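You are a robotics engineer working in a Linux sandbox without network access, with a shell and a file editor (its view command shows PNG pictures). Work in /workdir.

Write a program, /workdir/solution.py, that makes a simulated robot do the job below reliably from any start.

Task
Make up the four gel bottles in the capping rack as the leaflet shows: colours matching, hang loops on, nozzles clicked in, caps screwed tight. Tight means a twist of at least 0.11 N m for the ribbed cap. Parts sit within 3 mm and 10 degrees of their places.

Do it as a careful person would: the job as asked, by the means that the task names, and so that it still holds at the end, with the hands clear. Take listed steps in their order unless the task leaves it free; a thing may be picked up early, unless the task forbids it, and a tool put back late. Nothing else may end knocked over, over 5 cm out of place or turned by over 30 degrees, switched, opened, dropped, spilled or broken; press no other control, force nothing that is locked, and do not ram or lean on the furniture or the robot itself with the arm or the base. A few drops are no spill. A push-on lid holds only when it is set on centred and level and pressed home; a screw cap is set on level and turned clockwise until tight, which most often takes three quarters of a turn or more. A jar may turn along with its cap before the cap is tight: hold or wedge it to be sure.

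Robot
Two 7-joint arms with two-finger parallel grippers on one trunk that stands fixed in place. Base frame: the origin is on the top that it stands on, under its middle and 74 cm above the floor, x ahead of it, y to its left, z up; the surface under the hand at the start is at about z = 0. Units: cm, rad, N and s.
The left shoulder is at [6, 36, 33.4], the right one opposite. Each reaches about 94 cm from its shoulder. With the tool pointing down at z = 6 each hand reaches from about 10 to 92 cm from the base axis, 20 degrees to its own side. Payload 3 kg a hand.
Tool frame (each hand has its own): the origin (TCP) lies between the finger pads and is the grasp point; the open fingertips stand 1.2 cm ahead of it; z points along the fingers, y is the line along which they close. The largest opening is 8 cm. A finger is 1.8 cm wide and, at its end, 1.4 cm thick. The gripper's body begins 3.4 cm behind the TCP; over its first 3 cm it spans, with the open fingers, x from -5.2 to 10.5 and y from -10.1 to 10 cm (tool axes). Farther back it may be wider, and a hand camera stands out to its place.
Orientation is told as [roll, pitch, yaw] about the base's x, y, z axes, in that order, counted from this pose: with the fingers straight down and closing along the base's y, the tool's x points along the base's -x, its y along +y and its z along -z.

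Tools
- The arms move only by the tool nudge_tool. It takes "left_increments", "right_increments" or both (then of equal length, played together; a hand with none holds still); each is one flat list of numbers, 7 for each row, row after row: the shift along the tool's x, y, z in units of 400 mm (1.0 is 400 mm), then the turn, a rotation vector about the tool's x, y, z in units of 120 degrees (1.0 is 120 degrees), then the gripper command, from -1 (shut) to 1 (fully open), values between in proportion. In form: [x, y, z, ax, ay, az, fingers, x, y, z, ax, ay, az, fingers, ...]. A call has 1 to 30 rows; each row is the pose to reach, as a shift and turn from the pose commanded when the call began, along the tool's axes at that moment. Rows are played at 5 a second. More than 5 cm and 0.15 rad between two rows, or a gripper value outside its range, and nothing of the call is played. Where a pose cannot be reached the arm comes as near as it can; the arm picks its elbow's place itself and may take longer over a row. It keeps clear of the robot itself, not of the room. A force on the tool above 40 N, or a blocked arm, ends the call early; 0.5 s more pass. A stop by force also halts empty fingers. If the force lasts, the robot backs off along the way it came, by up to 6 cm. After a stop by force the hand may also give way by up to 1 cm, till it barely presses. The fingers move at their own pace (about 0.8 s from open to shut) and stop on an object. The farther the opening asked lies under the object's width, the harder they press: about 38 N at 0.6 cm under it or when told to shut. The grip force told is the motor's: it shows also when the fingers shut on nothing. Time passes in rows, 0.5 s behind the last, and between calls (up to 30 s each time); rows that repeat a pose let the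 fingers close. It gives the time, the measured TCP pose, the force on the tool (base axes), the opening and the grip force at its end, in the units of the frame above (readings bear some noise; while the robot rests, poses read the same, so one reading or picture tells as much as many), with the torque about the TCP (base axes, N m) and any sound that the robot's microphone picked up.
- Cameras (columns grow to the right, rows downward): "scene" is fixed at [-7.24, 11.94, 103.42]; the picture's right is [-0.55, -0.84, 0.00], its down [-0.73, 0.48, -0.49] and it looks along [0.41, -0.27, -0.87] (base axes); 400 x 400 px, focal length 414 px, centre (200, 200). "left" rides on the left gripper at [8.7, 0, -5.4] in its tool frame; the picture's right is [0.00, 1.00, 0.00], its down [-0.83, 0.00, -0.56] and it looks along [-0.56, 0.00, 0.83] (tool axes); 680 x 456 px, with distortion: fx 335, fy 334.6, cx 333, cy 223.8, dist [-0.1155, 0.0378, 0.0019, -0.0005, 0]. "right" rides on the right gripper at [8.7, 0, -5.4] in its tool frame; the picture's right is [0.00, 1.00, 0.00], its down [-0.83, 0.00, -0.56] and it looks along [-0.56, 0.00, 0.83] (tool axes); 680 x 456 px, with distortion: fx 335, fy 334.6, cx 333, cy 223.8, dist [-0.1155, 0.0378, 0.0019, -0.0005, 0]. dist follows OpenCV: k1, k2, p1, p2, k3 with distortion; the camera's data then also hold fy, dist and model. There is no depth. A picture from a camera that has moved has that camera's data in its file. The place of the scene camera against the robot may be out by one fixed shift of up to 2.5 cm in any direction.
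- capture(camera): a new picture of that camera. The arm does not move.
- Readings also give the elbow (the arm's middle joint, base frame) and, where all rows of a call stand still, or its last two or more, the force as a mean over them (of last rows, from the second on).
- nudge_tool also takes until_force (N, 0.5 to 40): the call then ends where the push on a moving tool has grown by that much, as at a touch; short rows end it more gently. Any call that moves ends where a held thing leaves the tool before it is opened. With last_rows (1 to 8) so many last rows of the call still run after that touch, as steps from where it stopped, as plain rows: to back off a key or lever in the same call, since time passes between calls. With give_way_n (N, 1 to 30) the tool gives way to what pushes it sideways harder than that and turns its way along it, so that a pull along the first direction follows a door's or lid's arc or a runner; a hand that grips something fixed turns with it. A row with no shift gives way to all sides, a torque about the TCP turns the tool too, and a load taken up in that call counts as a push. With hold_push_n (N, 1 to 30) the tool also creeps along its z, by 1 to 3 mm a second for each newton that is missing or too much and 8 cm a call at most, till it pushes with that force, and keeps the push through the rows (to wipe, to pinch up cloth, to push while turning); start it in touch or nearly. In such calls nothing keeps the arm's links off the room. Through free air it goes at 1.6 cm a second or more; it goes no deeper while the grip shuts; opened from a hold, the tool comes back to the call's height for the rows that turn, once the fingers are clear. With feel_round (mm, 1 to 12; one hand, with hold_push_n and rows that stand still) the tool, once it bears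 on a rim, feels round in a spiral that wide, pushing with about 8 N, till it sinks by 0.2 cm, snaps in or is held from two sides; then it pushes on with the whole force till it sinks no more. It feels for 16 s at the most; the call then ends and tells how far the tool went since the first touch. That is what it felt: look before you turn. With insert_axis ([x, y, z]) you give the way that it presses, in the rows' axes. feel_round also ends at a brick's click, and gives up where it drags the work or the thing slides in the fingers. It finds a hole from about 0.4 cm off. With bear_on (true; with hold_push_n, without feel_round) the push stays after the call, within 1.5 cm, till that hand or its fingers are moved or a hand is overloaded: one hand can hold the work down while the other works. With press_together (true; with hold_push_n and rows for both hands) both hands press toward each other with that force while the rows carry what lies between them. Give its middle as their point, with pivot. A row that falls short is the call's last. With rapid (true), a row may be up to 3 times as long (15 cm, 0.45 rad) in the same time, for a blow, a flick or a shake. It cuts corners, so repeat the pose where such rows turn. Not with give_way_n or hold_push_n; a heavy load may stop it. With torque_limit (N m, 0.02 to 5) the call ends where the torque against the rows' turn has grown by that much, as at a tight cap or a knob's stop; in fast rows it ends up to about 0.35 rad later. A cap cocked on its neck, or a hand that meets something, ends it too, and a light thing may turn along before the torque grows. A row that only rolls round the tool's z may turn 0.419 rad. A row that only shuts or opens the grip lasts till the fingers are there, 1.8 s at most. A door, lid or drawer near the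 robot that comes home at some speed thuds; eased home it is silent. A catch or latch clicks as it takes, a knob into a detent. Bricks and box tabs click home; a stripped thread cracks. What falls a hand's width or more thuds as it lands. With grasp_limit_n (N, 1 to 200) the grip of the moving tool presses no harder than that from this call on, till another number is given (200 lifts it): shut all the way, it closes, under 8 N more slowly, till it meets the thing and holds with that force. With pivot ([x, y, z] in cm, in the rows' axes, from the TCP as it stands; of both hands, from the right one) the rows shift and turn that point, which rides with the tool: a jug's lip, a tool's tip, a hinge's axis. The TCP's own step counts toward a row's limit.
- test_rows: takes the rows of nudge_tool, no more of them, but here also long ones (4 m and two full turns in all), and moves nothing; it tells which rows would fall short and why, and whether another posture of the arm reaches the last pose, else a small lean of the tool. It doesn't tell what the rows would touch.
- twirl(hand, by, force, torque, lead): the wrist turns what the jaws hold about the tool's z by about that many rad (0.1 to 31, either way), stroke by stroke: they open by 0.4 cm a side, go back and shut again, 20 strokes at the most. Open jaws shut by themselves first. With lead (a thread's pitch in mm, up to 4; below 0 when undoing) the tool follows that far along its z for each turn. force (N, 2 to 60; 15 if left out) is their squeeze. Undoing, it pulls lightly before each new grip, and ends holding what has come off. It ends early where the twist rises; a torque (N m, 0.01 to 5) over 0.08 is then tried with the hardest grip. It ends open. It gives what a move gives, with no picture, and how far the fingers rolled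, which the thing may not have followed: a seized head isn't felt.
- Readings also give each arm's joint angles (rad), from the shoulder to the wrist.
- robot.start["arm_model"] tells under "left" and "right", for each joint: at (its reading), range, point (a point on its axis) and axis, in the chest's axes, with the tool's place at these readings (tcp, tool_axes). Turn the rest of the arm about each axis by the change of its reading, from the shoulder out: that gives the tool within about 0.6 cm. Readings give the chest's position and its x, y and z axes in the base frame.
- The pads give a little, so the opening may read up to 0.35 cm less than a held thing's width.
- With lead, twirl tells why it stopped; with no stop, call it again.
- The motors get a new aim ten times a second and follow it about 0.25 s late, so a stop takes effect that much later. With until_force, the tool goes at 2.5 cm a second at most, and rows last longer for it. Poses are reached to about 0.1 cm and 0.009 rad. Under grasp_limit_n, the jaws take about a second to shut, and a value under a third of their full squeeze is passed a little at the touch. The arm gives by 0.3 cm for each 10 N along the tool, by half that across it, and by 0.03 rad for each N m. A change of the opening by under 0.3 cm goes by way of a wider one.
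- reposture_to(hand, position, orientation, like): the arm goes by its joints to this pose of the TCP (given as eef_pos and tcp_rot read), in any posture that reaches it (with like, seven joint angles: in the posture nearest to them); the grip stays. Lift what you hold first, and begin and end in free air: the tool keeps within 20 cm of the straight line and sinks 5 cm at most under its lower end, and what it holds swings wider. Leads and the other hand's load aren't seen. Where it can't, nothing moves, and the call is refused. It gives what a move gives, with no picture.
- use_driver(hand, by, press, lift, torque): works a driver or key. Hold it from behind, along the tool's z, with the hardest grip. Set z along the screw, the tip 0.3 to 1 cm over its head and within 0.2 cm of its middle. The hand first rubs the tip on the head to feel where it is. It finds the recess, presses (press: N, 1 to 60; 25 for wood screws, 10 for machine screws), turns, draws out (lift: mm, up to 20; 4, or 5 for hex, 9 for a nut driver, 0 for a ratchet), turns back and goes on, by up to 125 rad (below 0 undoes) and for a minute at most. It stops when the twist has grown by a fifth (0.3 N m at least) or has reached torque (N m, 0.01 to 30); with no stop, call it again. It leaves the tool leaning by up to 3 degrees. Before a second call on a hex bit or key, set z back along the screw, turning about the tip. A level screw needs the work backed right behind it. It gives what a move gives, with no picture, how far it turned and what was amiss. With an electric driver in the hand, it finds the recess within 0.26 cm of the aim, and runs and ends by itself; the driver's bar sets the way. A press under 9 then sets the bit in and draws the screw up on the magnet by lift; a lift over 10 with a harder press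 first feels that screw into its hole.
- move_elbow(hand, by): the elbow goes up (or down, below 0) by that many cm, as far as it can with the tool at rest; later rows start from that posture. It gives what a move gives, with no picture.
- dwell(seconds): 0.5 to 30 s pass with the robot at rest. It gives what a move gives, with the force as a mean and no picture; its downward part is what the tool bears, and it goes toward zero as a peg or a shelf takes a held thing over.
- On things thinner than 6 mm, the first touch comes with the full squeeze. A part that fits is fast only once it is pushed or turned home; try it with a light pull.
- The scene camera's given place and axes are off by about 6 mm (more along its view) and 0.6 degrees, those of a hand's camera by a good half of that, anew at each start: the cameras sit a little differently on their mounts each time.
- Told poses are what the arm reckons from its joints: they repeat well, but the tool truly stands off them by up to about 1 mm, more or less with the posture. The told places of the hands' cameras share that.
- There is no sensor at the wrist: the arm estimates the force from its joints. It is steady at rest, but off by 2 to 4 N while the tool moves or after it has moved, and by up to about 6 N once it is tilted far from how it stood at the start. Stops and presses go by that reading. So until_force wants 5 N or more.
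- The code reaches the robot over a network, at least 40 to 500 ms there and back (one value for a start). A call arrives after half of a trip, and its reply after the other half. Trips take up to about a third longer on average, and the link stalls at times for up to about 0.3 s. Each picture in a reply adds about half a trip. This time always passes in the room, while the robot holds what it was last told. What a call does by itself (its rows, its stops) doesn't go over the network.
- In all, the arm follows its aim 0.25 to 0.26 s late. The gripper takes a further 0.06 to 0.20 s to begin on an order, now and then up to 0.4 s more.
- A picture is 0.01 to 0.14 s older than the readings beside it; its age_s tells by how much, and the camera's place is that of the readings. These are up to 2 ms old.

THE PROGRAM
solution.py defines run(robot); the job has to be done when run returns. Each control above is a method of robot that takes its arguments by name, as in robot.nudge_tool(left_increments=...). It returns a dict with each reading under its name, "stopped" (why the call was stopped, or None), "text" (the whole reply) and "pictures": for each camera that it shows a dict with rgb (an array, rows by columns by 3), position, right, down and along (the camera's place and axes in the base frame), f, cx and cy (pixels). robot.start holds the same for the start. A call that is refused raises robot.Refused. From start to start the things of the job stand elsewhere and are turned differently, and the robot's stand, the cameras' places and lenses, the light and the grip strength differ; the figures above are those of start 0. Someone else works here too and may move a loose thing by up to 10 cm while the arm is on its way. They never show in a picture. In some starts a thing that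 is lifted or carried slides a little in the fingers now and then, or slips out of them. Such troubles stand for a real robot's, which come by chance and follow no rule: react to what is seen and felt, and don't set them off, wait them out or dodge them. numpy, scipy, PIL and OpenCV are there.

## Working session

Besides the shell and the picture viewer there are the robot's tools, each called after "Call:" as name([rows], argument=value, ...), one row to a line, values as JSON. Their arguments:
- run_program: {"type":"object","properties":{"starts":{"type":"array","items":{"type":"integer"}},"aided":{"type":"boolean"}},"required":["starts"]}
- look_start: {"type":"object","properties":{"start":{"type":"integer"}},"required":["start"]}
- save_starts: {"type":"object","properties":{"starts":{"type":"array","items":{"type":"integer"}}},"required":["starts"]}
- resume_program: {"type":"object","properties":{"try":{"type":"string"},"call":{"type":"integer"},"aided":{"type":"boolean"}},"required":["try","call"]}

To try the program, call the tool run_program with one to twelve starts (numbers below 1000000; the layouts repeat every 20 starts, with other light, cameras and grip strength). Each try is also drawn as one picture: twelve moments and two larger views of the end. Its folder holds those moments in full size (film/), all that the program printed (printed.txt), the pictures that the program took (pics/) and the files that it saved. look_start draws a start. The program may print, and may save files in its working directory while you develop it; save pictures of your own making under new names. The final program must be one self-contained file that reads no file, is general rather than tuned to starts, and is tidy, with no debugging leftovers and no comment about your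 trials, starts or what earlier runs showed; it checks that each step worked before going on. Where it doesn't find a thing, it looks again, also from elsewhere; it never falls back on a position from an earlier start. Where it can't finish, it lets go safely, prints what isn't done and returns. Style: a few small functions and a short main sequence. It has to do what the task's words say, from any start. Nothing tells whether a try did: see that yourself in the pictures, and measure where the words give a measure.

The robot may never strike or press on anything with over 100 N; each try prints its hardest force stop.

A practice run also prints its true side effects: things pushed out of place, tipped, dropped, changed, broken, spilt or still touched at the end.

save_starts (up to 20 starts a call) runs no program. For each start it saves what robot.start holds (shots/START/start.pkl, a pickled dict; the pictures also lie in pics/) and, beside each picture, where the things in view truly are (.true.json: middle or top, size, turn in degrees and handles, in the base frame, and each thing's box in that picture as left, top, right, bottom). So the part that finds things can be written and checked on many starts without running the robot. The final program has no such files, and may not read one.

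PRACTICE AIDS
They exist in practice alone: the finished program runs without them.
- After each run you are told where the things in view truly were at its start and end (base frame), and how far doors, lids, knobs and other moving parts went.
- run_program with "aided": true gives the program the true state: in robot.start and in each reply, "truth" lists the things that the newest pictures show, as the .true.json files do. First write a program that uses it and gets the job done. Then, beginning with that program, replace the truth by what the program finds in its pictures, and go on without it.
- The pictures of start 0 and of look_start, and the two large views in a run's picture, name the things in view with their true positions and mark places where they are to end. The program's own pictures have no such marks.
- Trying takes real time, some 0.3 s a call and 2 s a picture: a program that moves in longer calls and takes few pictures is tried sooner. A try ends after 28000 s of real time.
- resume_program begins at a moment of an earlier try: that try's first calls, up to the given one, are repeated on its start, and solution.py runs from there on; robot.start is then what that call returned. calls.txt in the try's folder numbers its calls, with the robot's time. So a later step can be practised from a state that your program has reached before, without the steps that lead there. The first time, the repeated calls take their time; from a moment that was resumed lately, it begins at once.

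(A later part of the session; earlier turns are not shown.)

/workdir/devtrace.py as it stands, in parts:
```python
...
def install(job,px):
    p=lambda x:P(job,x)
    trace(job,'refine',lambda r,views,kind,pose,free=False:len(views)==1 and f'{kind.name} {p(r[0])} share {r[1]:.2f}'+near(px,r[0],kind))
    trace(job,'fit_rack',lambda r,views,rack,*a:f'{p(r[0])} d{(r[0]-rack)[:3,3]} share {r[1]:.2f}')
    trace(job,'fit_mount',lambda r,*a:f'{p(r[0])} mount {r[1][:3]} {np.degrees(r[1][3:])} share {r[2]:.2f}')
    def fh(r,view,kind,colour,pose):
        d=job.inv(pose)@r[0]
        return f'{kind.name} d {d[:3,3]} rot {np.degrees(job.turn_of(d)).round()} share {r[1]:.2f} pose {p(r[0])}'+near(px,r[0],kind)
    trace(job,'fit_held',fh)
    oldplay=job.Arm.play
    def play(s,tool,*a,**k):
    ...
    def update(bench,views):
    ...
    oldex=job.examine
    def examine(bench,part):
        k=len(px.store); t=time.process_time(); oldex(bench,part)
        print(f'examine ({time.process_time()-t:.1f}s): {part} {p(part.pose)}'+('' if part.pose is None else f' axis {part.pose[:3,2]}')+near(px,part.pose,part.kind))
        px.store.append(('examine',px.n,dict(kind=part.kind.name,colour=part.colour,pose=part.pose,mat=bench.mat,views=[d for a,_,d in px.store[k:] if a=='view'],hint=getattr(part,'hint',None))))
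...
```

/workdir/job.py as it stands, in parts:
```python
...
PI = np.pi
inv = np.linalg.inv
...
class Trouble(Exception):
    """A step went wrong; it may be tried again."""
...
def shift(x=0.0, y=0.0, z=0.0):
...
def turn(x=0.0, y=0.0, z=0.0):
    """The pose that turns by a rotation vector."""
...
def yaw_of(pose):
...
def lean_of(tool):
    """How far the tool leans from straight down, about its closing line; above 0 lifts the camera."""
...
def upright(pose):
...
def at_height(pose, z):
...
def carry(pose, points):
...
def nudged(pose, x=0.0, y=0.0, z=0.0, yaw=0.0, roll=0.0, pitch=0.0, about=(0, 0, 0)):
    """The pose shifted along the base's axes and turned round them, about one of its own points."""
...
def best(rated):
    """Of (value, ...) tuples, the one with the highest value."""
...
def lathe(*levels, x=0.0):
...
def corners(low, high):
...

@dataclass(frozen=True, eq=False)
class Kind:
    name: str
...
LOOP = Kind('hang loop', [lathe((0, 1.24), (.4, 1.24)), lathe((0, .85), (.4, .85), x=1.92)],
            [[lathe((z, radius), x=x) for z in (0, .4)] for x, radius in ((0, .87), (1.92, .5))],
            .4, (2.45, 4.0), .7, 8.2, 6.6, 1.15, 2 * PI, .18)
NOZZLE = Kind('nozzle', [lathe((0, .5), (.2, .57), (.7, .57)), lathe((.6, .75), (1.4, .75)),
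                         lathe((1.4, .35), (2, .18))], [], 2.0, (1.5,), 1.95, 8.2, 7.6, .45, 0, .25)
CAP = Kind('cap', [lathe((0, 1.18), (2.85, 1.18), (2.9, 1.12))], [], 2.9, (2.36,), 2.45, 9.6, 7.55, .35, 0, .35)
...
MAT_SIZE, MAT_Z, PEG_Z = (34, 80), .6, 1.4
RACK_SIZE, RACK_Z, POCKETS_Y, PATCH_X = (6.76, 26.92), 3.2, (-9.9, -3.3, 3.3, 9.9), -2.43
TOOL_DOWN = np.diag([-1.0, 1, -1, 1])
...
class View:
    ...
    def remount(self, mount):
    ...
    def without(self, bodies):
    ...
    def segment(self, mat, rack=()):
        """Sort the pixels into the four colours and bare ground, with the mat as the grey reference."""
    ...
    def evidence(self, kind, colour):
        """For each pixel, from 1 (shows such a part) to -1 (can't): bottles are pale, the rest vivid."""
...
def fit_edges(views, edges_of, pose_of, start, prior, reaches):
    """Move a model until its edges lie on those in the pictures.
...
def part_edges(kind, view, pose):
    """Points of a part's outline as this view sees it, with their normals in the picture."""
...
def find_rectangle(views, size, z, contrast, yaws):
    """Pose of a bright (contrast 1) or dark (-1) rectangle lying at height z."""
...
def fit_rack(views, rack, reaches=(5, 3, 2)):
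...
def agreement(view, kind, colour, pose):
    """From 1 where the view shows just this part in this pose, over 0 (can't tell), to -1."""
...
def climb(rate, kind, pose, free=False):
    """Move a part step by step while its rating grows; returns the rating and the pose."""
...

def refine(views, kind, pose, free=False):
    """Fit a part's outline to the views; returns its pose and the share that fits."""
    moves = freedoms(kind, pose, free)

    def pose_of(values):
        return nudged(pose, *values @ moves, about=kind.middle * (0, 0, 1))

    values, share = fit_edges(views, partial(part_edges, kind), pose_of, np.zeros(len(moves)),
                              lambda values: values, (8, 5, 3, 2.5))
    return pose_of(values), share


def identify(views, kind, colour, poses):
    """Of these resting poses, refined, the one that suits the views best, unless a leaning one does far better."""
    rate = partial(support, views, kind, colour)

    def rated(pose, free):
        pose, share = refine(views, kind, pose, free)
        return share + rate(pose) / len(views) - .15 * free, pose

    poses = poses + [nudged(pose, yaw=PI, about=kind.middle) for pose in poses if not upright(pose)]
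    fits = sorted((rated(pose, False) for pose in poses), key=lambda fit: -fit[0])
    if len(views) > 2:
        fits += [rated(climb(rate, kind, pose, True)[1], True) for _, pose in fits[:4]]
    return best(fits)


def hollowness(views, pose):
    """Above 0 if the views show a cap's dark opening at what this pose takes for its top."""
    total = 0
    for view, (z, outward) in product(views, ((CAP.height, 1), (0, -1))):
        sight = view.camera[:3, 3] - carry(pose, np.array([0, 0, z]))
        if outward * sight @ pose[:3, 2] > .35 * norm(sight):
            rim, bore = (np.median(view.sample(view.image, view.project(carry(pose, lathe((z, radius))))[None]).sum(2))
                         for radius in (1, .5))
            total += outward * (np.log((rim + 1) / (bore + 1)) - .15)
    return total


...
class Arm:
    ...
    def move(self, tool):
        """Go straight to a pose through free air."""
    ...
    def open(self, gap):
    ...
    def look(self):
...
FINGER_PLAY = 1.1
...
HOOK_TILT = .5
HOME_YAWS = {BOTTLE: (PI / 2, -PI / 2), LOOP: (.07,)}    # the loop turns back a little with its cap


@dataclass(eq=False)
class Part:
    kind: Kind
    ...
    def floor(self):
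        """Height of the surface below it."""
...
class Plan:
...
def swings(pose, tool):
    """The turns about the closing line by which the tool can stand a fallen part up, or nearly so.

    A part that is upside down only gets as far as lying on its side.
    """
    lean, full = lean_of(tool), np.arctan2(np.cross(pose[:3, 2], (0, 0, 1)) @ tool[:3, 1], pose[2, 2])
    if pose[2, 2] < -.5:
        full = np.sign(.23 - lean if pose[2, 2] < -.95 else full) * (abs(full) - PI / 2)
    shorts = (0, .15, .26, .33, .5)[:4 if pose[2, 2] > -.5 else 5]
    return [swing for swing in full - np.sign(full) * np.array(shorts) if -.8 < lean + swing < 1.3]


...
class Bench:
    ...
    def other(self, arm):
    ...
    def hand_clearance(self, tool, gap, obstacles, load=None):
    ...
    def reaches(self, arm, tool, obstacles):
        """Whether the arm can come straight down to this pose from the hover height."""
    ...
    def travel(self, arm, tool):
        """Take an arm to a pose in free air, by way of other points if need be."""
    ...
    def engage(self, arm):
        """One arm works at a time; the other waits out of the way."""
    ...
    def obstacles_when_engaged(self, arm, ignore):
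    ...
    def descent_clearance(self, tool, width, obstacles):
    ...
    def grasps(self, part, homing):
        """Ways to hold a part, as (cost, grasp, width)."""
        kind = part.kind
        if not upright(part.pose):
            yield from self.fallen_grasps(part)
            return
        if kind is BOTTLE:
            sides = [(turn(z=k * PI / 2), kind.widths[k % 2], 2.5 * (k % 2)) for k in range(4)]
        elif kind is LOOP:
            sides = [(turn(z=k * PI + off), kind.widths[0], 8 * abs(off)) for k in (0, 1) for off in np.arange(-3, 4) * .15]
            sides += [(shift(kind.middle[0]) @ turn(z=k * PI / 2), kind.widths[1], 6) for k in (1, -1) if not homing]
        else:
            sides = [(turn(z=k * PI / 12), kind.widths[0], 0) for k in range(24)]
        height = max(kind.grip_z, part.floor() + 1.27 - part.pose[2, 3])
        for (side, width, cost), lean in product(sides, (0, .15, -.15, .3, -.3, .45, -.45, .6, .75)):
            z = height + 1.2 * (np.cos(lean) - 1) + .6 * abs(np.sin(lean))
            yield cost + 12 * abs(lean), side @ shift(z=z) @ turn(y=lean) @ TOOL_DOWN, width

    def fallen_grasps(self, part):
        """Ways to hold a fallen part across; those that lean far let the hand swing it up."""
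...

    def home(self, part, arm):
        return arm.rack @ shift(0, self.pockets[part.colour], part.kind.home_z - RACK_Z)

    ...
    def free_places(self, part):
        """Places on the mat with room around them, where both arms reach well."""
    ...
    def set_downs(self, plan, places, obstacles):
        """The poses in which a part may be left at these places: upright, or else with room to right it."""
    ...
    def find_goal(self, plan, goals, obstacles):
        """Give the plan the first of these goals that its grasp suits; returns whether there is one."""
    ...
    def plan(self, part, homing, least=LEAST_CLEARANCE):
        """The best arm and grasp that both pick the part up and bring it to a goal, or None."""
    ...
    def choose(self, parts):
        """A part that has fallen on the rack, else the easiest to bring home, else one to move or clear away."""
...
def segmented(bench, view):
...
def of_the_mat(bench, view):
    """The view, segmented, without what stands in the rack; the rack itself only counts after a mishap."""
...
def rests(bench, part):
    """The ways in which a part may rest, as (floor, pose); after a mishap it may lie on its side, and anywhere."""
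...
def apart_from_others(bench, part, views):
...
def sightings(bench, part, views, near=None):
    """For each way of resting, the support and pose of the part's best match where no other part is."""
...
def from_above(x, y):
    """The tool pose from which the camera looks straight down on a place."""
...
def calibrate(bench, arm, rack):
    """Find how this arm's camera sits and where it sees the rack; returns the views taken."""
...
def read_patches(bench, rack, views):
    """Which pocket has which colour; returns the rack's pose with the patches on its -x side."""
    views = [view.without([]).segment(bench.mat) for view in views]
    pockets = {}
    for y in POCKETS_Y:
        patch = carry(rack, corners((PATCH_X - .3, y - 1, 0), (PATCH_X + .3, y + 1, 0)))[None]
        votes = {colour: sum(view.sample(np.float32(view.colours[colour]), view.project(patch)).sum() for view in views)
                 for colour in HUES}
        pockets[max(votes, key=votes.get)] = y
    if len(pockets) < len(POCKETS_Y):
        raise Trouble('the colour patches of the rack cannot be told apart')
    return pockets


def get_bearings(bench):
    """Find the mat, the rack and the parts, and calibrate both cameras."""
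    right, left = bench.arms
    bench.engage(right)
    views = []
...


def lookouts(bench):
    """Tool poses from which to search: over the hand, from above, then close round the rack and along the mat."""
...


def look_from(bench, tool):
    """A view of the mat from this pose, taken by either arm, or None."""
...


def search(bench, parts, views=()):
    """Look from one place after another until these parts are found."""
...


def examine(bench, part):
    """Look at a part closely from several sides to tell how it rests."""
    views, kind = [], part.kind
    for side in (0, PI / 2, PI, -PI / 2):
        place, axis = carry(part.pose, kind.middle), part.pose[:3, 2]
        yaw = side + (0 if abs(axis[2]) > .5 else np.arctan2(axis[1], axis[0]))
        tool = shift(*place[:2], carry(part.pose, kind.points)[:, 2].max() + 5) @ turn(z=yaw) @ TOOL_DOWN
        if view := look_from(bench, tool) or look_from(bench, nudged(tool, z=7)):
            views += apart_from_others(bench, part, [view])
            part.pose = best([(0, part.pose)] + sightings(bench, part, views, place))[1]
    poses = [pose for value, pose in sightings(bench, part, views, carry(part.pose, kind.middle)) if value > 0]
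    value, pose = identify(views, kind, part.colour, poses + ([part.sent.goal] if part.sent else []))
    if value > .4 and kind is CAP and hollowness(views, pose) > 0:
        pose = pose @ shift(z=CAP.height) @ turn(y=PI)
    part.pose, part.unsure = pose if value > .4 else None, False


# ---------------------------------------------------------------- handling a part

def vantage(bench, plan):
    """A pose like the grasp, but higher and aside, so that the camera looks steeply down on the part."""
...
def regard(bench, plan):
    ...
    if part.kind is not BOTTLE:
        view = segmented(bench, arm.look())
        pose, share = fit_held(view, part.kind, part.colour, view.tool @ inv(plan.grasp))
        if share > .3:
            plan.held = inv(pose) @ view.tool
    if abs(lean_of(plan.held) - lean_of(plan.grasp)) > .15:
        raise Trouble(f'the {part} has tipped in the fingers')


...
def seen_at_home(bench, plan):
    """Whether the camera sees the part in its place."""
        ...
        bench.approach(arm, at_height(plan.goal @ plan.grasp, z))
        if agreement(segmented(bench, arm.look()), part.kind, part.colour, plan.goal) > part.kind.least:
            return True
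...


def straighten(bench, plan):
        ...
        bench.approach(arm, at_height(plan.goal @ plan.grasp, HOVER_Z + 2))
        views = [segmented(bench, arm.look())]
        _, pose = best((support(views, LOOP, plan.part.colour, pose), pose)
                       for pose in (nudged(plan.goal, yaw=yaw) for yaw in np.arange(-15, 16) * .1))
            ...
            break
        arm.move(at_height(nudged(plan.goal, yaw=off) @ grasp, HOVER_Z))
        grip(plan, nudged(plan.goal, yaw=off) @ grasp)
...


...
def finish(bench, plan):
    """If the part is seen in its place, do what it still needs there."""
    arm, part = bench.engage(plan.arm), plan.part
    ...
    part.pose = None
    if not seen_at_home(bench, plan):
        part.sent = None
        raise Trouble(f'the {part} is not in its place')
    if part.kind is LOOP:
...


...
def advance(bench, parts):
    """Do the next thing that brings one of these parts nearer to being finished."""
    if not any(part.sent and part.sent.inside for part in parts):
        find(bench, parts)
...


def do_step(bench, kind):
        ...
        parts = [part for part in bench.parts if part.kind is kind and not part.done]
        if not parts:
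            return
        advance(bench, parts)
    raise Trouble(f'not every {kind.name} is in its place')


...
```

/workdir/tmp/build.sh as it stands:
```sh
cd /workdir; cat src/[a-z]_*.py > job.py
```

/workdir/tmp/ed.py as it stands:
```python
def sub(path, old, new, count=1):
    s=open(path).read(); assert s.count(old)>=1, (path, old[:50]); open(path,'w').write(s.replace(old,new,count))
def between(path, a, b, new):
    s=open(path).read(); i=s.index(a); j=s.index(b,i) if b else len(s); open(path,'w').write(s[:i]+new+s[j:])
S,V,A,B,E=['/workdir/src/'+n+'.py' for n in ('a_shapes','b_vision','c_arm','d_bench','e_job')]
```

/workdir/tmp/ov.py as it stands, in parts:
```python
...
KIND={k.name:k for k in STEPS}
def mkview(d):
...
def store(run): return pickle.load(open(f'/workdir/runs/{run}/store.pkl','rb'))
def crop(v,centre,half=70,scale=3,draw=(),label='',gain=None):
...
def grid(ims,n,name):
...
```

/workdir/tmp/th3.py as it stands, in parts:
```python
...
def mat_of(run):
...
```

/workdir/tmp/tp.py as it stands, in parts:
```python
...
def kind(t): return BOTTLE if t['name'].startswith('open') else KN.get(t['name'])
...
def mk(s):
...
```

```bash
cd /workdir/tmp; cat ov.py; cat tex.py
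```

```text
import sys,pickle; sys.path.insert(0,'/workdir')
from job import *
np.set_printoptions(precision=2,suppress=True,linewidth=200)
KIND={k.name:k for k in STEPS}
def mkview(d):
    v=View(d['pic'],d['tool'],d['gap'],d['mount']); return v
def store(run): return pickle.load(open(f'/workdir/runs/{run}/store.pkl','rb'))
def crop(v,centre,half=70,scale=3,draw=(),label='',gain=None):
    c=v.project(np.array(centre)); x0,y0=int(c[0]-half),int(c[1]-half)
    M=np.array([[scale,0,-x0*scale+(scale-1)/2],[0,scale,-y0*scale+(scale-1)/2]],float)
    im=v.image if gain is None else np.clip(v.image*gain,0,255)
    im=cv2.warpAffine(im.astype(np.uint8)[:,:,::-1].copy(),M,(2*half*scale,2*half*scale),flags=cv2.INTER_CUBIC)
    for pts,col in draw:
        for p in v.project(pts):
            cv2.circle(im,tuple(np.round((M@np.r_[p,1])*4).astype(int)),3,col,-1,cv2.LINE_AA,2)
    cv2.putText(im,label,(3,14),0,.45,(255,255,0),1)
    return im
def grid(ims,n,name):
    h,w=ims[0].shape[:2]; ims=ims+[np.zeros_like(ims[0])]*(-len(ims)%n)
    cv2.imwrite(name,np.vstack([np.hstack(ims[i:i+n]) for i in range(0,len(ims),n)]))
if __name__=='__main__':
    ims=[]
    for name,n,d in store(sys.argv[1]):
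        if name=='in_hand' and sys.argv[2] in d['kind']:
            v=mkview(d['view']); k=KIND[d['kind']]; pose=v.tool@inv(d['grasp'])
            ims.append(crop(v,carry(pose,np.vstack(k.solids).mean(0)),int(sys.argv[3]),int(sys.argv[4]),[(carry(pose,part_edges(k,v,pose)[0])[::2],(0,0,255))],f'{n} {d["colour"]}'))
    grid(ims,4,'a.png')
from ov import *
import glob,time
for run in sorted(glob.glob('/workdir/runs/'+sys.argv[1]+'*')):
  run=run.split('/')[-1]
  for name,n,d in store(run):
    if name=='examine' and d['pose'] is not None:
        k=KIND[d['kind']]; views=[mkview(v).segment(d['mat']) for v in d['views']]
        pose=d['pose']
        flip=nudged(pose,yaw=PI,about=k.middle)
        out=[]
        for p in (pose,flip):
            q,share=refine(views,k,p)
            out.append(f'share {share:.2f} sup {support(views,k,d["colour"],q)/len(views):.2f} h {0 if d["hint"] is None else d["hint"]@q[:3,2]:.1f} zz {q[2,2]:.0f}')
        print(run,n,d['kind'],len(views),' | '.join(out))
```

```bash
cd /workdir/tmp; cat > e1.py <<'E'
from ov import *
run,n0=sys.argv[1],int(sys.argv[2])
for name,n,d in store(run):
    if name=='examine' and n==n0:
        k=KIND[d['kind']]; views=[mkview(v).segment(d['mat']) for v in d['views']]
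        pose=d['pose']; ims=[]
        flip=refine(views,k,nudged(pose,yaw=PI,about=k.middle))[0]
        for p in (pose,flip):
            q,share=refine(views,k,p)
            print(q[:3,3],share,[round(agreement(v,k,d['colour'],q),2) for v in views])
        for v in views:
            ims.append(crop(v,carry(pose,k.middle),140,1,[(carry(pose,part_edges(k,v,pose)[0])[::2],(0,0,255)),(carry(flip,part_edges(k,v,flip)[0])[::2],(0,255,0))],'',1.3))
        for v in views:
            e=v.evidence(k,d['colour']); v.image=np.dstack([np.clip(-e,0,1),np.clip(e,0,1),1-v.shown])*255; ims.append(crop(v,carry(pose,k.middle),140,1))
        grid(ims,len(views),'a.png')
E
python3 e1.py 032_start45 170
```

```text
[35.72 -2.63  1.94] 0.4443605 [np.float64(0.24), np.float64(0.27), np.float64(0.51), np.float64(0.34)]
[39.01 -8.29  1.94] 0.3864863 [np.float64(0.23), np.float64(0.09), np.float64(0.17), np.float64(0.07)]
```

View /workdir/tmp/a.png

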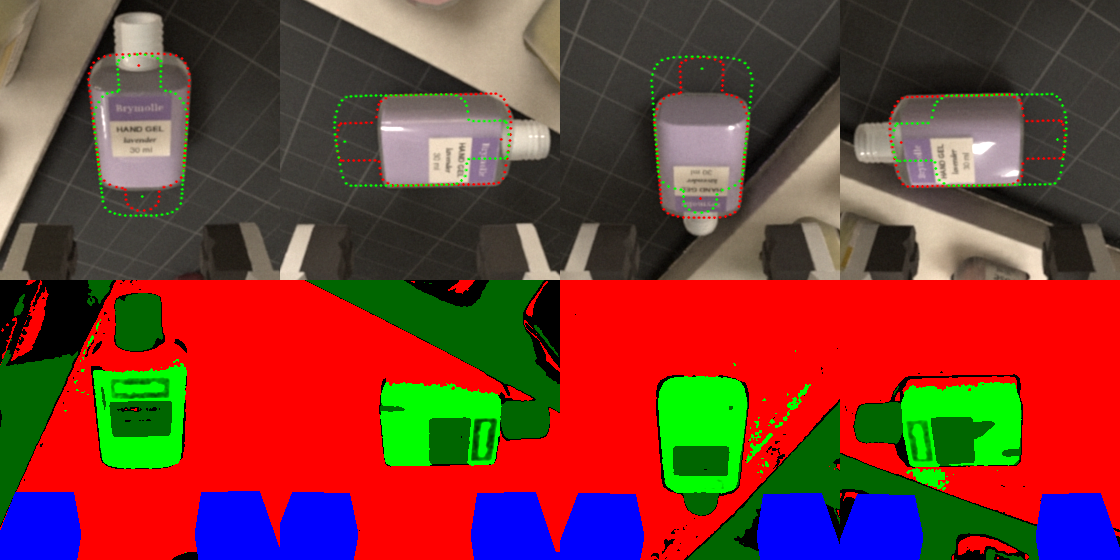

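```bash
cd /workdir/tmp; cat > p1.py <<'E'
from tp import *
from collections import Counter
b=mk(5)
print([ (str(p),p.pose[:2,3]) for p in b.parts if p.kind in (NOZZLE,CAP)])
for p in b.parts[:3]: p.pose=b.home(p,b.arms[0])@turn(z=PI/2); p.done=True
p=b.parts[3]
ax=np.array([-.5,.866,0]); pose=turn(z=np.radians(29.7))@turn(x=-PI/2); print(pose[:3,2]); pose[:3,3]=(38.2,-6.9,1.94); p.pose=pose
places=b.free_places(p); print(places)
for arm in b.arms:
    obs=b.obstacles_when_engaged(arm,[p])
    for cost,grasp,width in b.grasps(p,False):
        tool=p.pose@grasp; room=b.descent_clearance(tool,width,obs)
        if room>-.3:
            r=b.reaches(arm,tool,obs); pl=Plan(p,arm,grasp,width,cost,False)
            print(arm.side,f'{cost:.1f} z{grasp[2,3]:.1f} lean {lean_of(tool):.2f} room {room:.2f}',r,len(swings(p.pose,tool)),r and b.find_goal(pl,b.set_downs(pl,places,obs),obs))
E
python3 p1.py
```

```text
[('green nozzle', array([21.5,  6.7])), ('yellow nozzle', array([ 48.8, -26.1])), ('pink nozzle', array([22.6, 22.5])), ('purple nozzle', array([31.7, 30.3])), ('green cap', array([23.2, -1.3])), ('yellow cap', array([36.9, 10.8])), ('pink cap', array([ 46.5, -15.2])), ('purple cap', array([49.7, 12.9]))]
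[-4.95458668e-01  8.68631514e-01  6.12323400e-17]
[[41.9 -0.6]
 [41.9  2.4]
 [44.9 -0.6]
 [41.9 -3.6]
 [44.9  2.4]
 [44.9 -3.6]]
```

```bash
cd /workdir/tmp; cat th3.py; ls ../runs | awk -F_ '{print $1}' | uniq -c | tail -12 | tr '\n' ' '; du -sh ../runs; df -h /workdir | tail -1
```

```text
from ov import *
import glob,time
def mat_of(run):
    s=int(run.split('start')[1])%20
    from data import data,truth,rackpos
    rk=rackpos(truth(data(s))); return shift(rk[0]+5.5,rk[1],.6)
if __name__=='__main__':
  ims=[]; E=[]
  for run in sorted(glob.glob('/workdir/runs/'+sys.argv[2]+'*')):
    run=run.split('/')[-1]; mat=mat_of(run)
    for name,n,d in store(run):
      if name=='fit_held' and sys.argv[1] in d['kind'] and d['pose'][2,3]>3 and d['view']['truth']:
        v=mkview(d["view"]).segment(mat,[carry(nudged(mat,-5.5,0,2.6), corners((-3.7, -13.8, MAT_Z - RACK_Z), (3.7, 13.8, 0)))]); k=KIND[d['kind']]; pose=d['pose']; c=d['colour']
        r,share=fit_held(v,k,c,pose)
        ts=[t for t in d['view']['truth'] if 'centre' in t and k.name.split()[-1] in t['name']]
        if not ts: continue
        mid=carry(r,k.middle); t=min(ts,key=lambda t:norm(np.array(t['centre'])-mid)); e=mid-t['centre']; e0=carry(pose,k.middle)-t['centre']
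        if t['tilt']>60: continue
        ey=(np.degrees(yaw_of(r))-t['yaw'])*(k is LOOP); et=np.degrees(np.arccos(min(r[2,2],1)))-t['tilt']
        E.append(np.r_[e,ey,et,e0])
        if share<.4 or abs(e).max()>.22 or abs(ey)>3 or abs(et)>5: 
            print(run[-7:],n,f'sh {share:.2f} err {e} yaw {ey:.1f} tilt {et:.0f} | before {e0}')
            ims.append(crop(v,mid,60,2,[(carry(r,part_edges(k,v,r)[0])[::3],(0,0,255))],f'{run[-2:]} {n}'))
  E=np.array(E); print(len(E),'median',np.median(E,0),'sd',E.std(0))
  if ims: grid(ims[:20],5,'a.png')
      6 020       2 022       4 023       8 024       4 025       3 026       8 027       1 028       4 029       6 030       4 031      12 032 8.8G	../runs
/dev/vda        252G   11G   71G  13% /
```

```bash
cd /workdir/tmp; cat > sh1.py <<'E'
from th3 import *
def seg(d,mat): return mkview(d).segment(mat,[carry(nudged(mat,-5.5,0,2.6), corners((-3.7, -13.8, MAT_Z - RACK_Z), (3.7, 13.8, 0)))])
R={'true':[],'absent':[]}; ims=[]
for run in sorted(glob.glob('/workdir/runs/032*')+glob.glob('/workdir/runs/027*')):
    run=run.split('/')[-1]; mat=mat_of(run); st=store(run); last=None
    for name,n,d in st:
        if name=='view': last=d
        if name=='seen_at_home' and d['kind'] in('hang loop','bottle'):
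            v=seg(last,mat); goal=shift(*d['pose'][:2,3],6.6)@turn(z=.07)
            a0=agreement(v,LOOP,d['colour'],goal)
            a,p=best((agreement(v,LOOP,d['colour'],q),q) for q in (nudged(goal,yaw=y) for y in np.arange(-31,32)*.1))
            q,share=refine([v],LOOP,p); a2=agreement(v,LOOP,d['colour'],q)
            key='true' if d['kind']!='bottle' else 'absent'
            R[key].append((a0,a,share,a2))
            if key=='true' and (a<.3 or share<.5 or not d['ok']) or key=='absent' and a>.12:
                print(run,n,key,d['colour'],np.round(R[key][-1],2),np.degrees(yaw_of(q)).round(),(q-goal)[:2,3])
                ims.append(crop(v,carry(q,LOOP.middle),50,2,[(carry(q,part_edges(LOOP,v,q)[0])[::3],(0,0,255))],f'{run[-2:]} {n} {key}',1.2))
for k,r in R.items(): print(k,len(r),np.percentile(r,[0,5,50,95,100],axis=0).T.round(2).tolist())
grid(ims[:24],6,'a.png')
E
python3 sh1.py
```

```text
027_start11 47 absent yellow [-0.12  0.18  0.41  0.14] -82.0 [0.01 0.06]
027_start11 105 absent green [-0.07  0.15  0.37  0.09] -165.0 [ 0.06 -0.45]
027_start11 129 true pink [0.46 0.46 0.42 0.27] 6.0 [ 0.22 -0.1 ]Traceback (most recent call last):
  File "/workdir/tmp/sh1.py", line 15, in <module>
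    if key=='true' and (a<.3 or share<.5 or not d['ok']) or key=='absent' and a>.12:
                                                ~^^^^^^
KeyError: 'ok'
```

View /workdir/tmp/a.png

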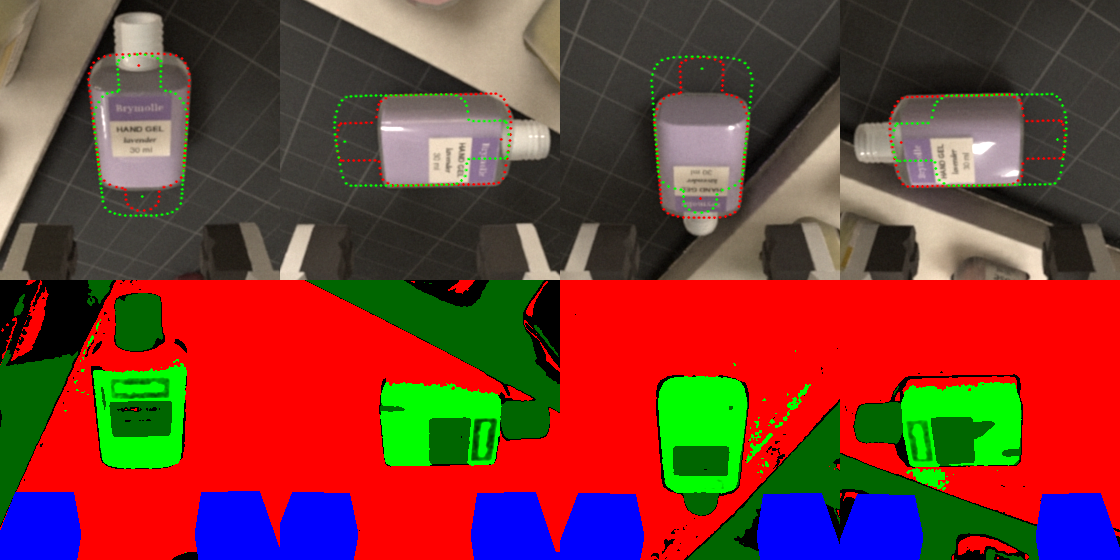

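```bash
cd /workdir/tmp; sed -i "s/not d\['ok'\]/not d.get('ok',1)/" sh1.py; python3 sh1.py | tail -32
```

```text
027_start11 129 true pink [0.46 0.46 0.42 0.27] 6.0 [ 0.22 -0.1 ]
027_start13 111 absent yellow [-0.02  0.27  0.46  0.25] -83.0 [0.06 0.06]
027_start18 117 absent yellow [-0.07  0.15  0.48  0.18] -82.0 [-0.01 -0.17]
027_start19 44 absent yellow [-0.15  0.14  0.34  0.17] 83.0 [0.02 0.2 ]
027_start19 62 absent green [ 0.12  0.13  0.39 -0.02] -23.0 [-0.19  0.33]
027_start19 138 true pink [0.52 0.52 0.38 0.35] 3.0 [0.24 0.03]
027_start2 43 absent green [-0.1   0.14  0.44  0.18] 84.0 [-0.04  0.27]
027_start4 61 absent yellow [-0.06  0.3   0.38  0.3 ] 86.0 [0.07 0.14]
027_start4 115 true pink [0.5  0.5  0.4  0.26] 3.0 [0.26 0.05]
027_start8 45 absent yellow [-0.12  0.24  0.43  0.15] 104.0 [0.13 0.02]
027_start8 91 absent green [-0.09  0.18  0.37  0.23] 143.0 [0.06 0.16]
027_start8 207 true purple [0.47 0.47 0.38 0.29] 3.0 [0.19 0.07]
027_start9 54 absent green [-0.11  0.13  0.34  0.07] -80.0 [-0.04  0.13]
027_start9 70 absent yellow [-0.03  0.32  0.45  0.27] -81.0 [0.02 0.06]
032_start40 62 absent yellow [-0.04  0.32  0.33  0.36] -83.0 [-0.02 -0.2 ]
032_start40 180 true purple [0.46 0.46 0.49 0.48] 5.0 [ 0.01 -0.05]
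032_start41 187 true purple [0.42 0.42 0.39 0.28] 2.0 [0.27 0.1 ]
032_start43 71 absent yellow [-0.06  0.22  0.4   0.17] -80.0 [0.01 0.14]
032_start45 80 absent yellow [-0.04  0.2   0.56  0.18] -83.0 [-0.01  0.04]
032_start46 69 absent yellow [-0.01  0.31  0.45  0.31] -82.0 [-0.05 -0.07]
032_start46 147 true green [0.45 0.45 0.46 0.42] 10.0 [ 0.02 -0.2 ]
032_start46 205 true purple [0.09 0.44 0.6  0.48] 23.0 [0.07 0.05]
032_start47 99 absent yellow [-0.11  0.14  0.4   0.04] 141.0 [-0.03 -0.19]
032_start50 106 absent yellow [0.14 0.16 0.4  0.19] 14.0 [0.09 0.15]
032_start52 46 absent yellow [-0.14  0.13  0.43  0.1 ] -81.0 [0.07 0.05]
032_start54 61 absent purple [-0.1   0.14  0.35  0.15] -148.0 [ 0.   -0.22]
032_start54 85 absent yellow [-0.04  0.27  0.46  0.31] -81.0 [ 0.1 -0.1]
032_start56 100 absent yellow [-0.08  0.2   0.35  0.19] 82.0 [-0.01  0.07]
032_start57 98 absent yellow [-0.12  0.17  0.4   0.16] -82.0 [-0.01  0.04]
032_start57 201 true green [0.39 0.39 0.43 0.09] -7.0 [0.01 0.32]
true 76 [[0.09, 0.36, 0.44, 0.52, 0.6], [0.34, 0.37, 0.44, 0.52, 0.6], [0.38, 0.41, 0.66, 0.74, 0.78], [0.09, 0.29, 0.48, 0.53, 0.61]]
absent 80 [[-0.36, -0.3, -0.16, -0.02, 0.14], [-0.18, -0.17, 0.02, 0.28, 0.32], [0.28, 0.33, 0.4, 0.48, 0.59], [-0.22, -0.21, 0.0, 0.27, 0.36]]
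```

View /workdir/tmp/a.png

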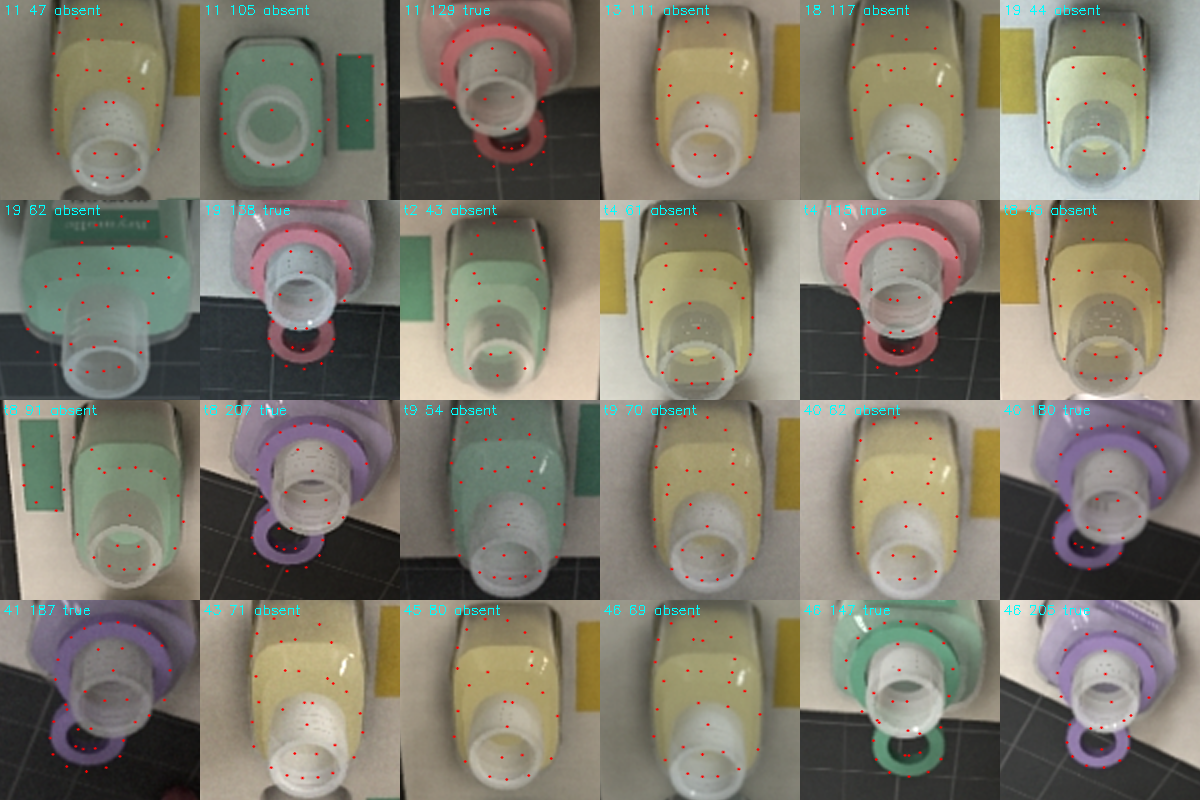

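```bash
cd /workdir/tmp; cat > sh2.py <<'E'
from th3 import *
def seg(d,mat): return mkview(d).segment(mat,[carry(nudged(mat,-5.5,0,2.6), corners((-3.7, -13.8, MAT_Z - RACK_Z), (3.7, 13.8, 0)))])
def tr(d,word,xy):
    ts=[t for t in d['truth'] or [] if 'centre' in t and word in t['name'] and norm(np.array(t['centre'][:2])-xy)<1.5]
    return ts[0] if ts else None
E=[];D=[]
for run in sorted(glob.glob('/workdir/runs/032*')+glob.glob('/workdir/runs/027*')):
    run=run.split('/')[-1]; mat=mat_of(run); st=store(run); last=None
    for i,(name,n,d) in enumerate(st):
        if name=='view': last=d
        if name=='seen_at_home' and d['kind']=='hang loop':
            v=seg(last,mat); goal=d['pose']; t=tr(last,'loop',goal[:2,3])
            a,p=best((agreement(v,LOOP,d['colour'],q),q) for q in (nudged(goal,yaw=y) for y in np.arange(-15,16)*.1))
            q,share=refine([v],LOOP,p)
            v2=v.without([carry(goal,lathe((.4,.82),(1.6,.82)))])
            q2,share2=refine([v2],LOOP,p)
            E.append((np.degrees(yaw_of(p))-t['yaw'],np.degrees(yaw_of(q))-t['yaw'],np.degrees(yaw_of(q2))-t['yaw'],share,share2,t['yaw']))
        if name=='seen_at_home' and d['kind']=='cap':
            xy=d['pose'][:2,3]; after=[e for a,m,e in st[i+1:] if a=='view' and tr(e,'loop',xy) and tr(e,'bottle',xy)]
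            if after and tr(last,'loop',xy) and tr(last,'bottle',xy):
                D.append([tr(e,w,xy)['yaw']%180-90 if w=='bottle' else tr(e,w,xy)['yaw'] for e in (last,after[-1]) for w in('bottle','loop')])
E=np.array(E);D=np.array(D)
print('err coarse, refine, refine w/o neck, shares, true'); print(np.percentile(E,[0,5,50,95,100],axis=0).round(1)); print(E.std(0))
D=np.c_[D,D[:,2]-D[:,0],D[:,3]-D[:,1],D[:,3]-D[:,2]]
print(len(D),'b0 l0 b1 l1 db dl rel'); print(np.percentile(D,[0,5,50,95,100],axis=0).round(1)); print(D.mean(0),D.std(0)); print(np.corrcoef(D[:,4],D[:,5])[0,1])
E
python3 sh2.py
```

```text
err coarse, refine, refine w/o neck, shares, true
[[ -4.8 -13.3 -35.9   0.4   0.4   1. ]
 [ -3.9  -0.7  -3.    0.4   0.5   2. ]
 [ -0.    0.1   0.4   0.7   0.7   4.5]
 [  3.2   2.4  14.8   0.7   0.8   8. ]
 [  4.8   6.6  54.5   0.8   0.8  21. ]]
[2.02 2.07 9.46 0.09 0.1  2.49]
70 b0 l0 b1 l1 db dl rel
[[-3.   0.  -6.  -6.  -8.  -9.  -1. ]
 [-2.   2.  -6.  -4.  -6.6 -7.   0. ]
 [ 0.   5.  -4.   1.  -4.  -4.   4.5]
 [ 2.   8.  -3.   3.5 -1.  -2.   8.5]
 [ 3.   9.  -2.   7.   0.   0.  11. ]]
[-0.17  4.6  -4.1   0.44 -3.93 -4.16  4.54] [1.32 1.84 0.94 2.47 1.68 1.74 2.35]
0.8967735241163024
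```

```bash
cd /workdir/tmp; cat > sh3.py <<'E'
from th3 import *
def seg(d,mat): return mkview(d).segment(mat,[carry(nudged(mat,-5.5,0,2.6), corners((-3.7, -13.8, MAT_Z - RACK_Z), (3.7, 13.8, 0)))])
def tr(d,word,xy):
    ts=[t for t in d['truth'] or [] if 'centre' in t and word in t['name'] and norm(np.array(t['centre'][:2])-xy)<1.5]
    return ts[0] if ts else None
E=[]
for run in sorted(glob.glob('/workdir/runs/032*')+glob.glob('/workdir/runs/027*')):
    run=run.split('/')[-1]; mat=mat_of(run); st=store(run); last=None
    for i,(name,n,d) in enumerate(st):
        if name=='view': last=d
        if name=='seen_at_home' and d['kind']=='hang loop':
            v=seg(last,mat); goal=d['pose']; t=tr(last,'loop',goal[:2,3])
            a,p=best((agreement(v,LOOP,d['colour'],q),q) for q in (nudged(goal,yaw=y) for y in np.arange(-30,31)*.025))
            row=[np.degrees(yaw_of(p))-t['yaw']]
            for w,re in ((10,(5,3,2.5)),(30,(5,3,2.5)),(1,(3,2.5)),(10,(3,2))):
                f=lambda x:nudged(p,x[0],x[1],0,x[2])
                x,share=fit_edges([v],partial(part_edges,LOOP),f,np.zeros(3),lambda x:x*(w,w,1),re)
                row.append(np.degrees(yaw_of(f(x)))-t['yaw'])
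            E.append(row)
E=np.array(E)
print(np.percentile(E,[0,5,50,95,100],axis=0).round(1)); print(E.std(0))
E
python3 sh3.py
```

```text
[[-5.7 -1.2 -1.5 -1.2 -1.1]
 [-3.2 -0.4 -0.9 -0.3 -0.4]
 [-0.7  0.1  0.1  0.1  0.1]
 [ 2.4  0.9  1.   0.9  0.7]
 [ 3.   1.5  2.1  1.4  1.3]]
[1.89 0.45 0.63 0.44 0.42]
```

```bash
cd /workdir; cp -r src src_v4; cd tmp; cat > ed1.py <<'EOF'
from ed import *
sub(V,'''def refine(views, kind, pose, free=False):''','''def refine(views, kind, pose, free=False, reaches=(8, 5, 3, 2.5)):''')
sub(V,'''                              lambda values: values, (8, 5, 3, 2.5))''','''                              lambda values: values, reaches)''')
sub(V,'''    poses = poses + [nudged(pose, yaw=PI, about=kind.middle) for pose in poses if not upright(pose)]
''','''    flips = [nudged(pose, yaw=PI, about=kind.middle) for pose in poses if not upright(pose)]
    poses = poses + [climb(rate, kind, pose)[1] for pose in flips]
''')
sub(V,'''def hollowness(''','''def match_at_home(view, kind, colour, home):
    """How well a view shows a part in its place, and its pose; a loop may have turned on its neck.

    A bare shoulder looks a little like a loop turned across, so that turning counts against a match.
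    """
    poses = [(yaw, nudged(home, yaw=yaw)) for yaw in (np.arange(-PI, PI, .03) if kind is LOOP else [0])]
    return best((agreement(view, kind, colour, pose) - .12 * abs(yaw), pose) for yaw, pose in poses)


def hollowness(''')
sub(S,"2 * PI, .18)","2 * PI, .2)")
sub(B,"LOOP: (.07,)}","LOOP: (.03,)}")
sub(B,'''@dataclass
class Plan:''','''@dataclass(eq=False)
class Plan:''')
sub(B,'''    return [swing for swing in full - np.sign(full) * np.array(shorts) if -.8 < lean + swing < 1.3]''',
'''    return [swing for swing in full - np.sign(full) * np.array(shorts)
            if -.8 < lean + swing < 1.3 and abs(pose[:3, 2] @ tool[:3, 1]) < .3]''')
sub(B,'''            yield from self.fallen_grasps(part)
            return''','''            yield from self.fallen_grasps(part)
            yield from self.rough_grasps(part)
            return''')
sub(B,'''    def home(self, part, arm):''','''    def rough_grasps(self, part):
        """Ways to take a fallen part from any side, to get it out of a corner; it will turn in the fingers."""
        x, y, z = carry(part.pose, part.kind.middle)
        for yaw, lean in product(np.arange(12) * PI / 6, (0, .3, -.3)):
            tool = shift(x, y, max(z + .6, part.floor() + 1.6)) @ turn(z=yaw) @ turn(y=lean) @ TOOL_DOWN
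            across = carry(inv(tool) @ part.pose, part.kind.points)[:, 1]
            grasp = inv(part.pose) @ tool @ shift(y=(across.max() + across.min()) / 2)
            yield 24 + 4 * abs(lean), grasp, min(np.ptp(across), 8 - FINGER_PLAY)

    def home(self, part, arm):''')
between(E,'def look_from(','def search(','''def look_from(bench, *tools):
    """A view of the mat from the first of these poses that either arm can take, or None."""
    for tool, arm in product(tools, (bench.active, bench.other(bench.active))):
        obstacles = bench.obstacles_when_engaged(arm, ())
        if bench.reaches(arm, tool, obstacles) and bench.hand_clearance(tool, arm.gap, obstacles) > .8:
            with suppress(Trouble):
                bench.travel(bench.engage(arm), tool)
                return of_the_mat(bench, arm.look())
    return None


''')
between(E,'def examine(','\n\n# ---------------------------------------------------------------- handling','''def examine(bench, part):
    """Look at a part closely from several sides to tell how it rests."""
    views, kind, part.unsure = [], part.kind, True
    for side in (0, PI / 2, PI, -PI / 2):
        place, axis = carry(part.pose, kind.middle), part.pose[:3, 2]
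        yaw = side + (0 if abs(axis[2]) > .5 else np.arctan2(axis[1], axis[0]))
        over = shift(*place[:2], carry(part.pose, kind.points)[:, 2].max()) @ turn(z=yaw)
        tools = [over @ turn(y=lean) @ shift(z=z) @ TOOL_DOWN for z, lean in product((5, 12, 19), (0, .3, -.3))]
        if view := look_from(bench, *tools):
            views += apart_from_others(bench, part, [view])
            part.pose = best([(0, part.pose)] + sightings(bench, part, views, place))[1]
    if views:
        poses = [pose for value, pose in sightings(bench, part, views, carry(part.pose, kind.middle)) if value > 0]
        value, pose = identify(views, kind, part.colour, poses + ([part.sent.goal] if part.sent else []))
        if value > .4 and kind is CAP and hollowness(views, pose) > 0:
            pose = pose @ shift(z=CAP.height) @ turn(y=PI)
        part.pose = pose if value > .4 else None
    part.unsure = False
''')
sub(E,"    views, kind, part.unsure = [], part.kind, True\n","    views, kind = [], part.kind\n")
sub(E,"if agreement(segmented(bench, arm.look()), part.kind, part.colour, plan.goal) > part.kind.least:",
 "if match_at_home(segmented(bench, arm.look()), part.kind, part.colour, plan.goal)[0] > part.kind.least:")
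between(E,"        views = [segmented(bench, arm.look())]\n        _, pose = best(","        arm.move(at_height(nudged(plan.goal, yaw=off)",'''        view = segmented(bench, arm.look())
        _, pose = match_at_home(view, LOOP, plan.part.colour, plan.goal)
        pose, share = refine([view], LOOP, pose, reaches=(3, 2.5))
        off = yaw_of(inv(plan.goal) @ pose)
        if share < .3 or abs(off) < .06:
            break
''')
sub(E,'''    """If the part is seen in its place, do what it still needs there."""''','''    """Do what a part still needs in its place, if it is seen there, or was felt to go in and is nowhere else."""''')
sub(E,'''    if not seen_at_home(bench, plan):
        part.sent = None
''','''    if not seen_at_home(bench, plan) and not (plan.inside and plan in part.failures):
        part.sent = plan if plan.inside else None
''')
sub(E,"    if not any(part.sent and part.sent.inside for part in parts):","    if not any(part.sent and part.sent.inside and part.sent not in part.failures for part in parts):")
sub(E,'''        if not parts:
            return
        advance(bench, parts)''','''        if not parts:
            return
        if any(len(part.failures) > 9 for part in parts):
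            break
        advance(bench, parts)''')
between(E,'def get_bearings(','def lookouts(','''def find_rack(bench, views):
    """Find the mat and the rack in these views and calibrate both cameras on the rack."""
    right, left = bench.arms
    rack = find_rectangle(views, RACK_SIZE, RACK_Z, 1, np.arange(-.6, .61, .1))
    bench.mat = find_rectangle(views, MAT_SIZE, MAT_Z, -1, [0])
    if rack is None or bench.mat is None:
        raise Trouble('the rack on its mat is not in view')
    close = calibrate(bench, right, at_height(fit_rack(views, rack, (6, 4, 2))[0], RACK_Z))
    for view in views:
        view.remount(right.mount)
    bench.mat = find_rectangle(views, MAT_SIZE, MAT_Z, -1, [0])
    bench.pockets = read_patches(bench, right.rack, views + close)
    calibrate(bench, bench.engage(left), right.rack)


def overview(bench, arm, places):
    """Views straight down on these places."""
    views = []
    for place in places:
        bench.travel(bench.engage(arm), from_above(*place))
        views.append(arm.look())
    return views


def get_bearings(bench):
    """Find the rack, looking from further places if need be, and then the parts."""
    (right, left), views = bench.arms, []
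    for places in (((37, -24), (37, 4)), ((44, -10), (44, 14)), ((31, -16), (31, 10))):
        try:
            views += overview(bench, right, places)
            find_rack(bench, views)
            break
        except Trouble as trouble:
            print('Trouble with the rack:', trouble)
    else:
        raise Trouble('the rack is not found')
    views += overview(bench, left, bench.mat[:2, 3] + ((3, 8), (3, 28)))
    views = [of_the_mat(bench, view) for view in views]
    update(bench, views)
    search(bench, bench.parts, views)


''')
sub(E,'''    """Which pocket has which colour; returns the rack's pose with the patches on its -x side."""''','''    """Where along the rack the pocket of each colour lies."""''')
EOF
python3 ed1.py; sh build.sh; sed -i 's/free=False:/free=False,reaches=0:/g' ../devtrace.py; python3 - <<'E'
import re
s=open('p1.py').read()
s=s.replace("for cost,grasp,width in b.grasps(p,False):","for cost,grasp,width in b.grasps(p,False):")
open('p1.py','w').write(s+"\nt=time.time(); pl=b.choose([p]); print(pl.arm.side,pl.cost,pl.width,yaw_of(p.pose@pl.grasp),time.time()-t)\n")
E
python3 p1.py | tail -22; cat > e2.py <<'E'
from ov import *
for name,n,d in store(sys.argv[1]):
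    if name=='examine' and d['pose'] is not None and d['views']:
        k=KIND[d['kind']]; views=[mkview(v).segment(d['mat']) for v in d['views']]
        v,p=identify(views,k,d['colour'],[d['pose']]); print(n,v,p[:3,3],p[:3,2])
E
python3 e2.py 032_start45
```

```text
 [41.9  2.4]
 [44.9 -0.6]
 [41.9 -3.6]
 [44.9  2.4]
 [44.9 -3.6]]
right 24.0 z3.2 lean -0.00 room -0.22 False 0 False
right 25.2 z3.2 lean 0.30 room -0.09 True 0 True
right 25.2 z3.4 lean 0.30 room -0.30 True 0 True
right 25.2 z3.2 lean -0.30 room -0.26 True 0 True
right 24.0 z3.2 lean 0.00 room 0.12 False 0 False
right 25.2 z3.2 lean -0.30 room 1.62 True 0 True
right 25.2 z3.4 lean -0.30 room -0.30 True 0 True
right 25.2 z3.2 lean 0.30 room -0.26 True 0 True
left 24.0 z3.2 lean -0.00 room -0.22 True 0 True
left 25.2 z3.2 lean 0.30 room -0.09 True 0 True
left 25.2 z3.4 lean 0.30 room -0.30 True 0 True
left 25.2 z3.2 lean -0.30 room -0.26 True 0 True
left 24.0 z3.2 lean 0.00 room 0.12 True 0 True
left 25.2 z3.2 lean -0.30 room 1.62 True 0 True
left 25.2 z3.4 lean -0.30 room -0.30 True 0 True
left 25.2 z3.2 lean 0.30 room -0.26 True 0 True
left 25.2 6.9 -3.014604284473295e-17 0.7710316181182861
102 1.103413896810654 [36.62 -2.84  1.36] [-0.52 -0.02  0.85]
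126 1.0758016155406829 [42.27 -0.79  0.6 ] [0. 0. 1.]
151 0.8865021605862677 [38.59 -7.03  0.6 ] [0. 0. 1.]
170 0.7623254848965748 [38.22 -6.98  1.94] [-0.5   0.87  0.  ]
187 0.945881925842067 [38.14 -6.89  1.94] [-0.5   0.87  0.  ]
```

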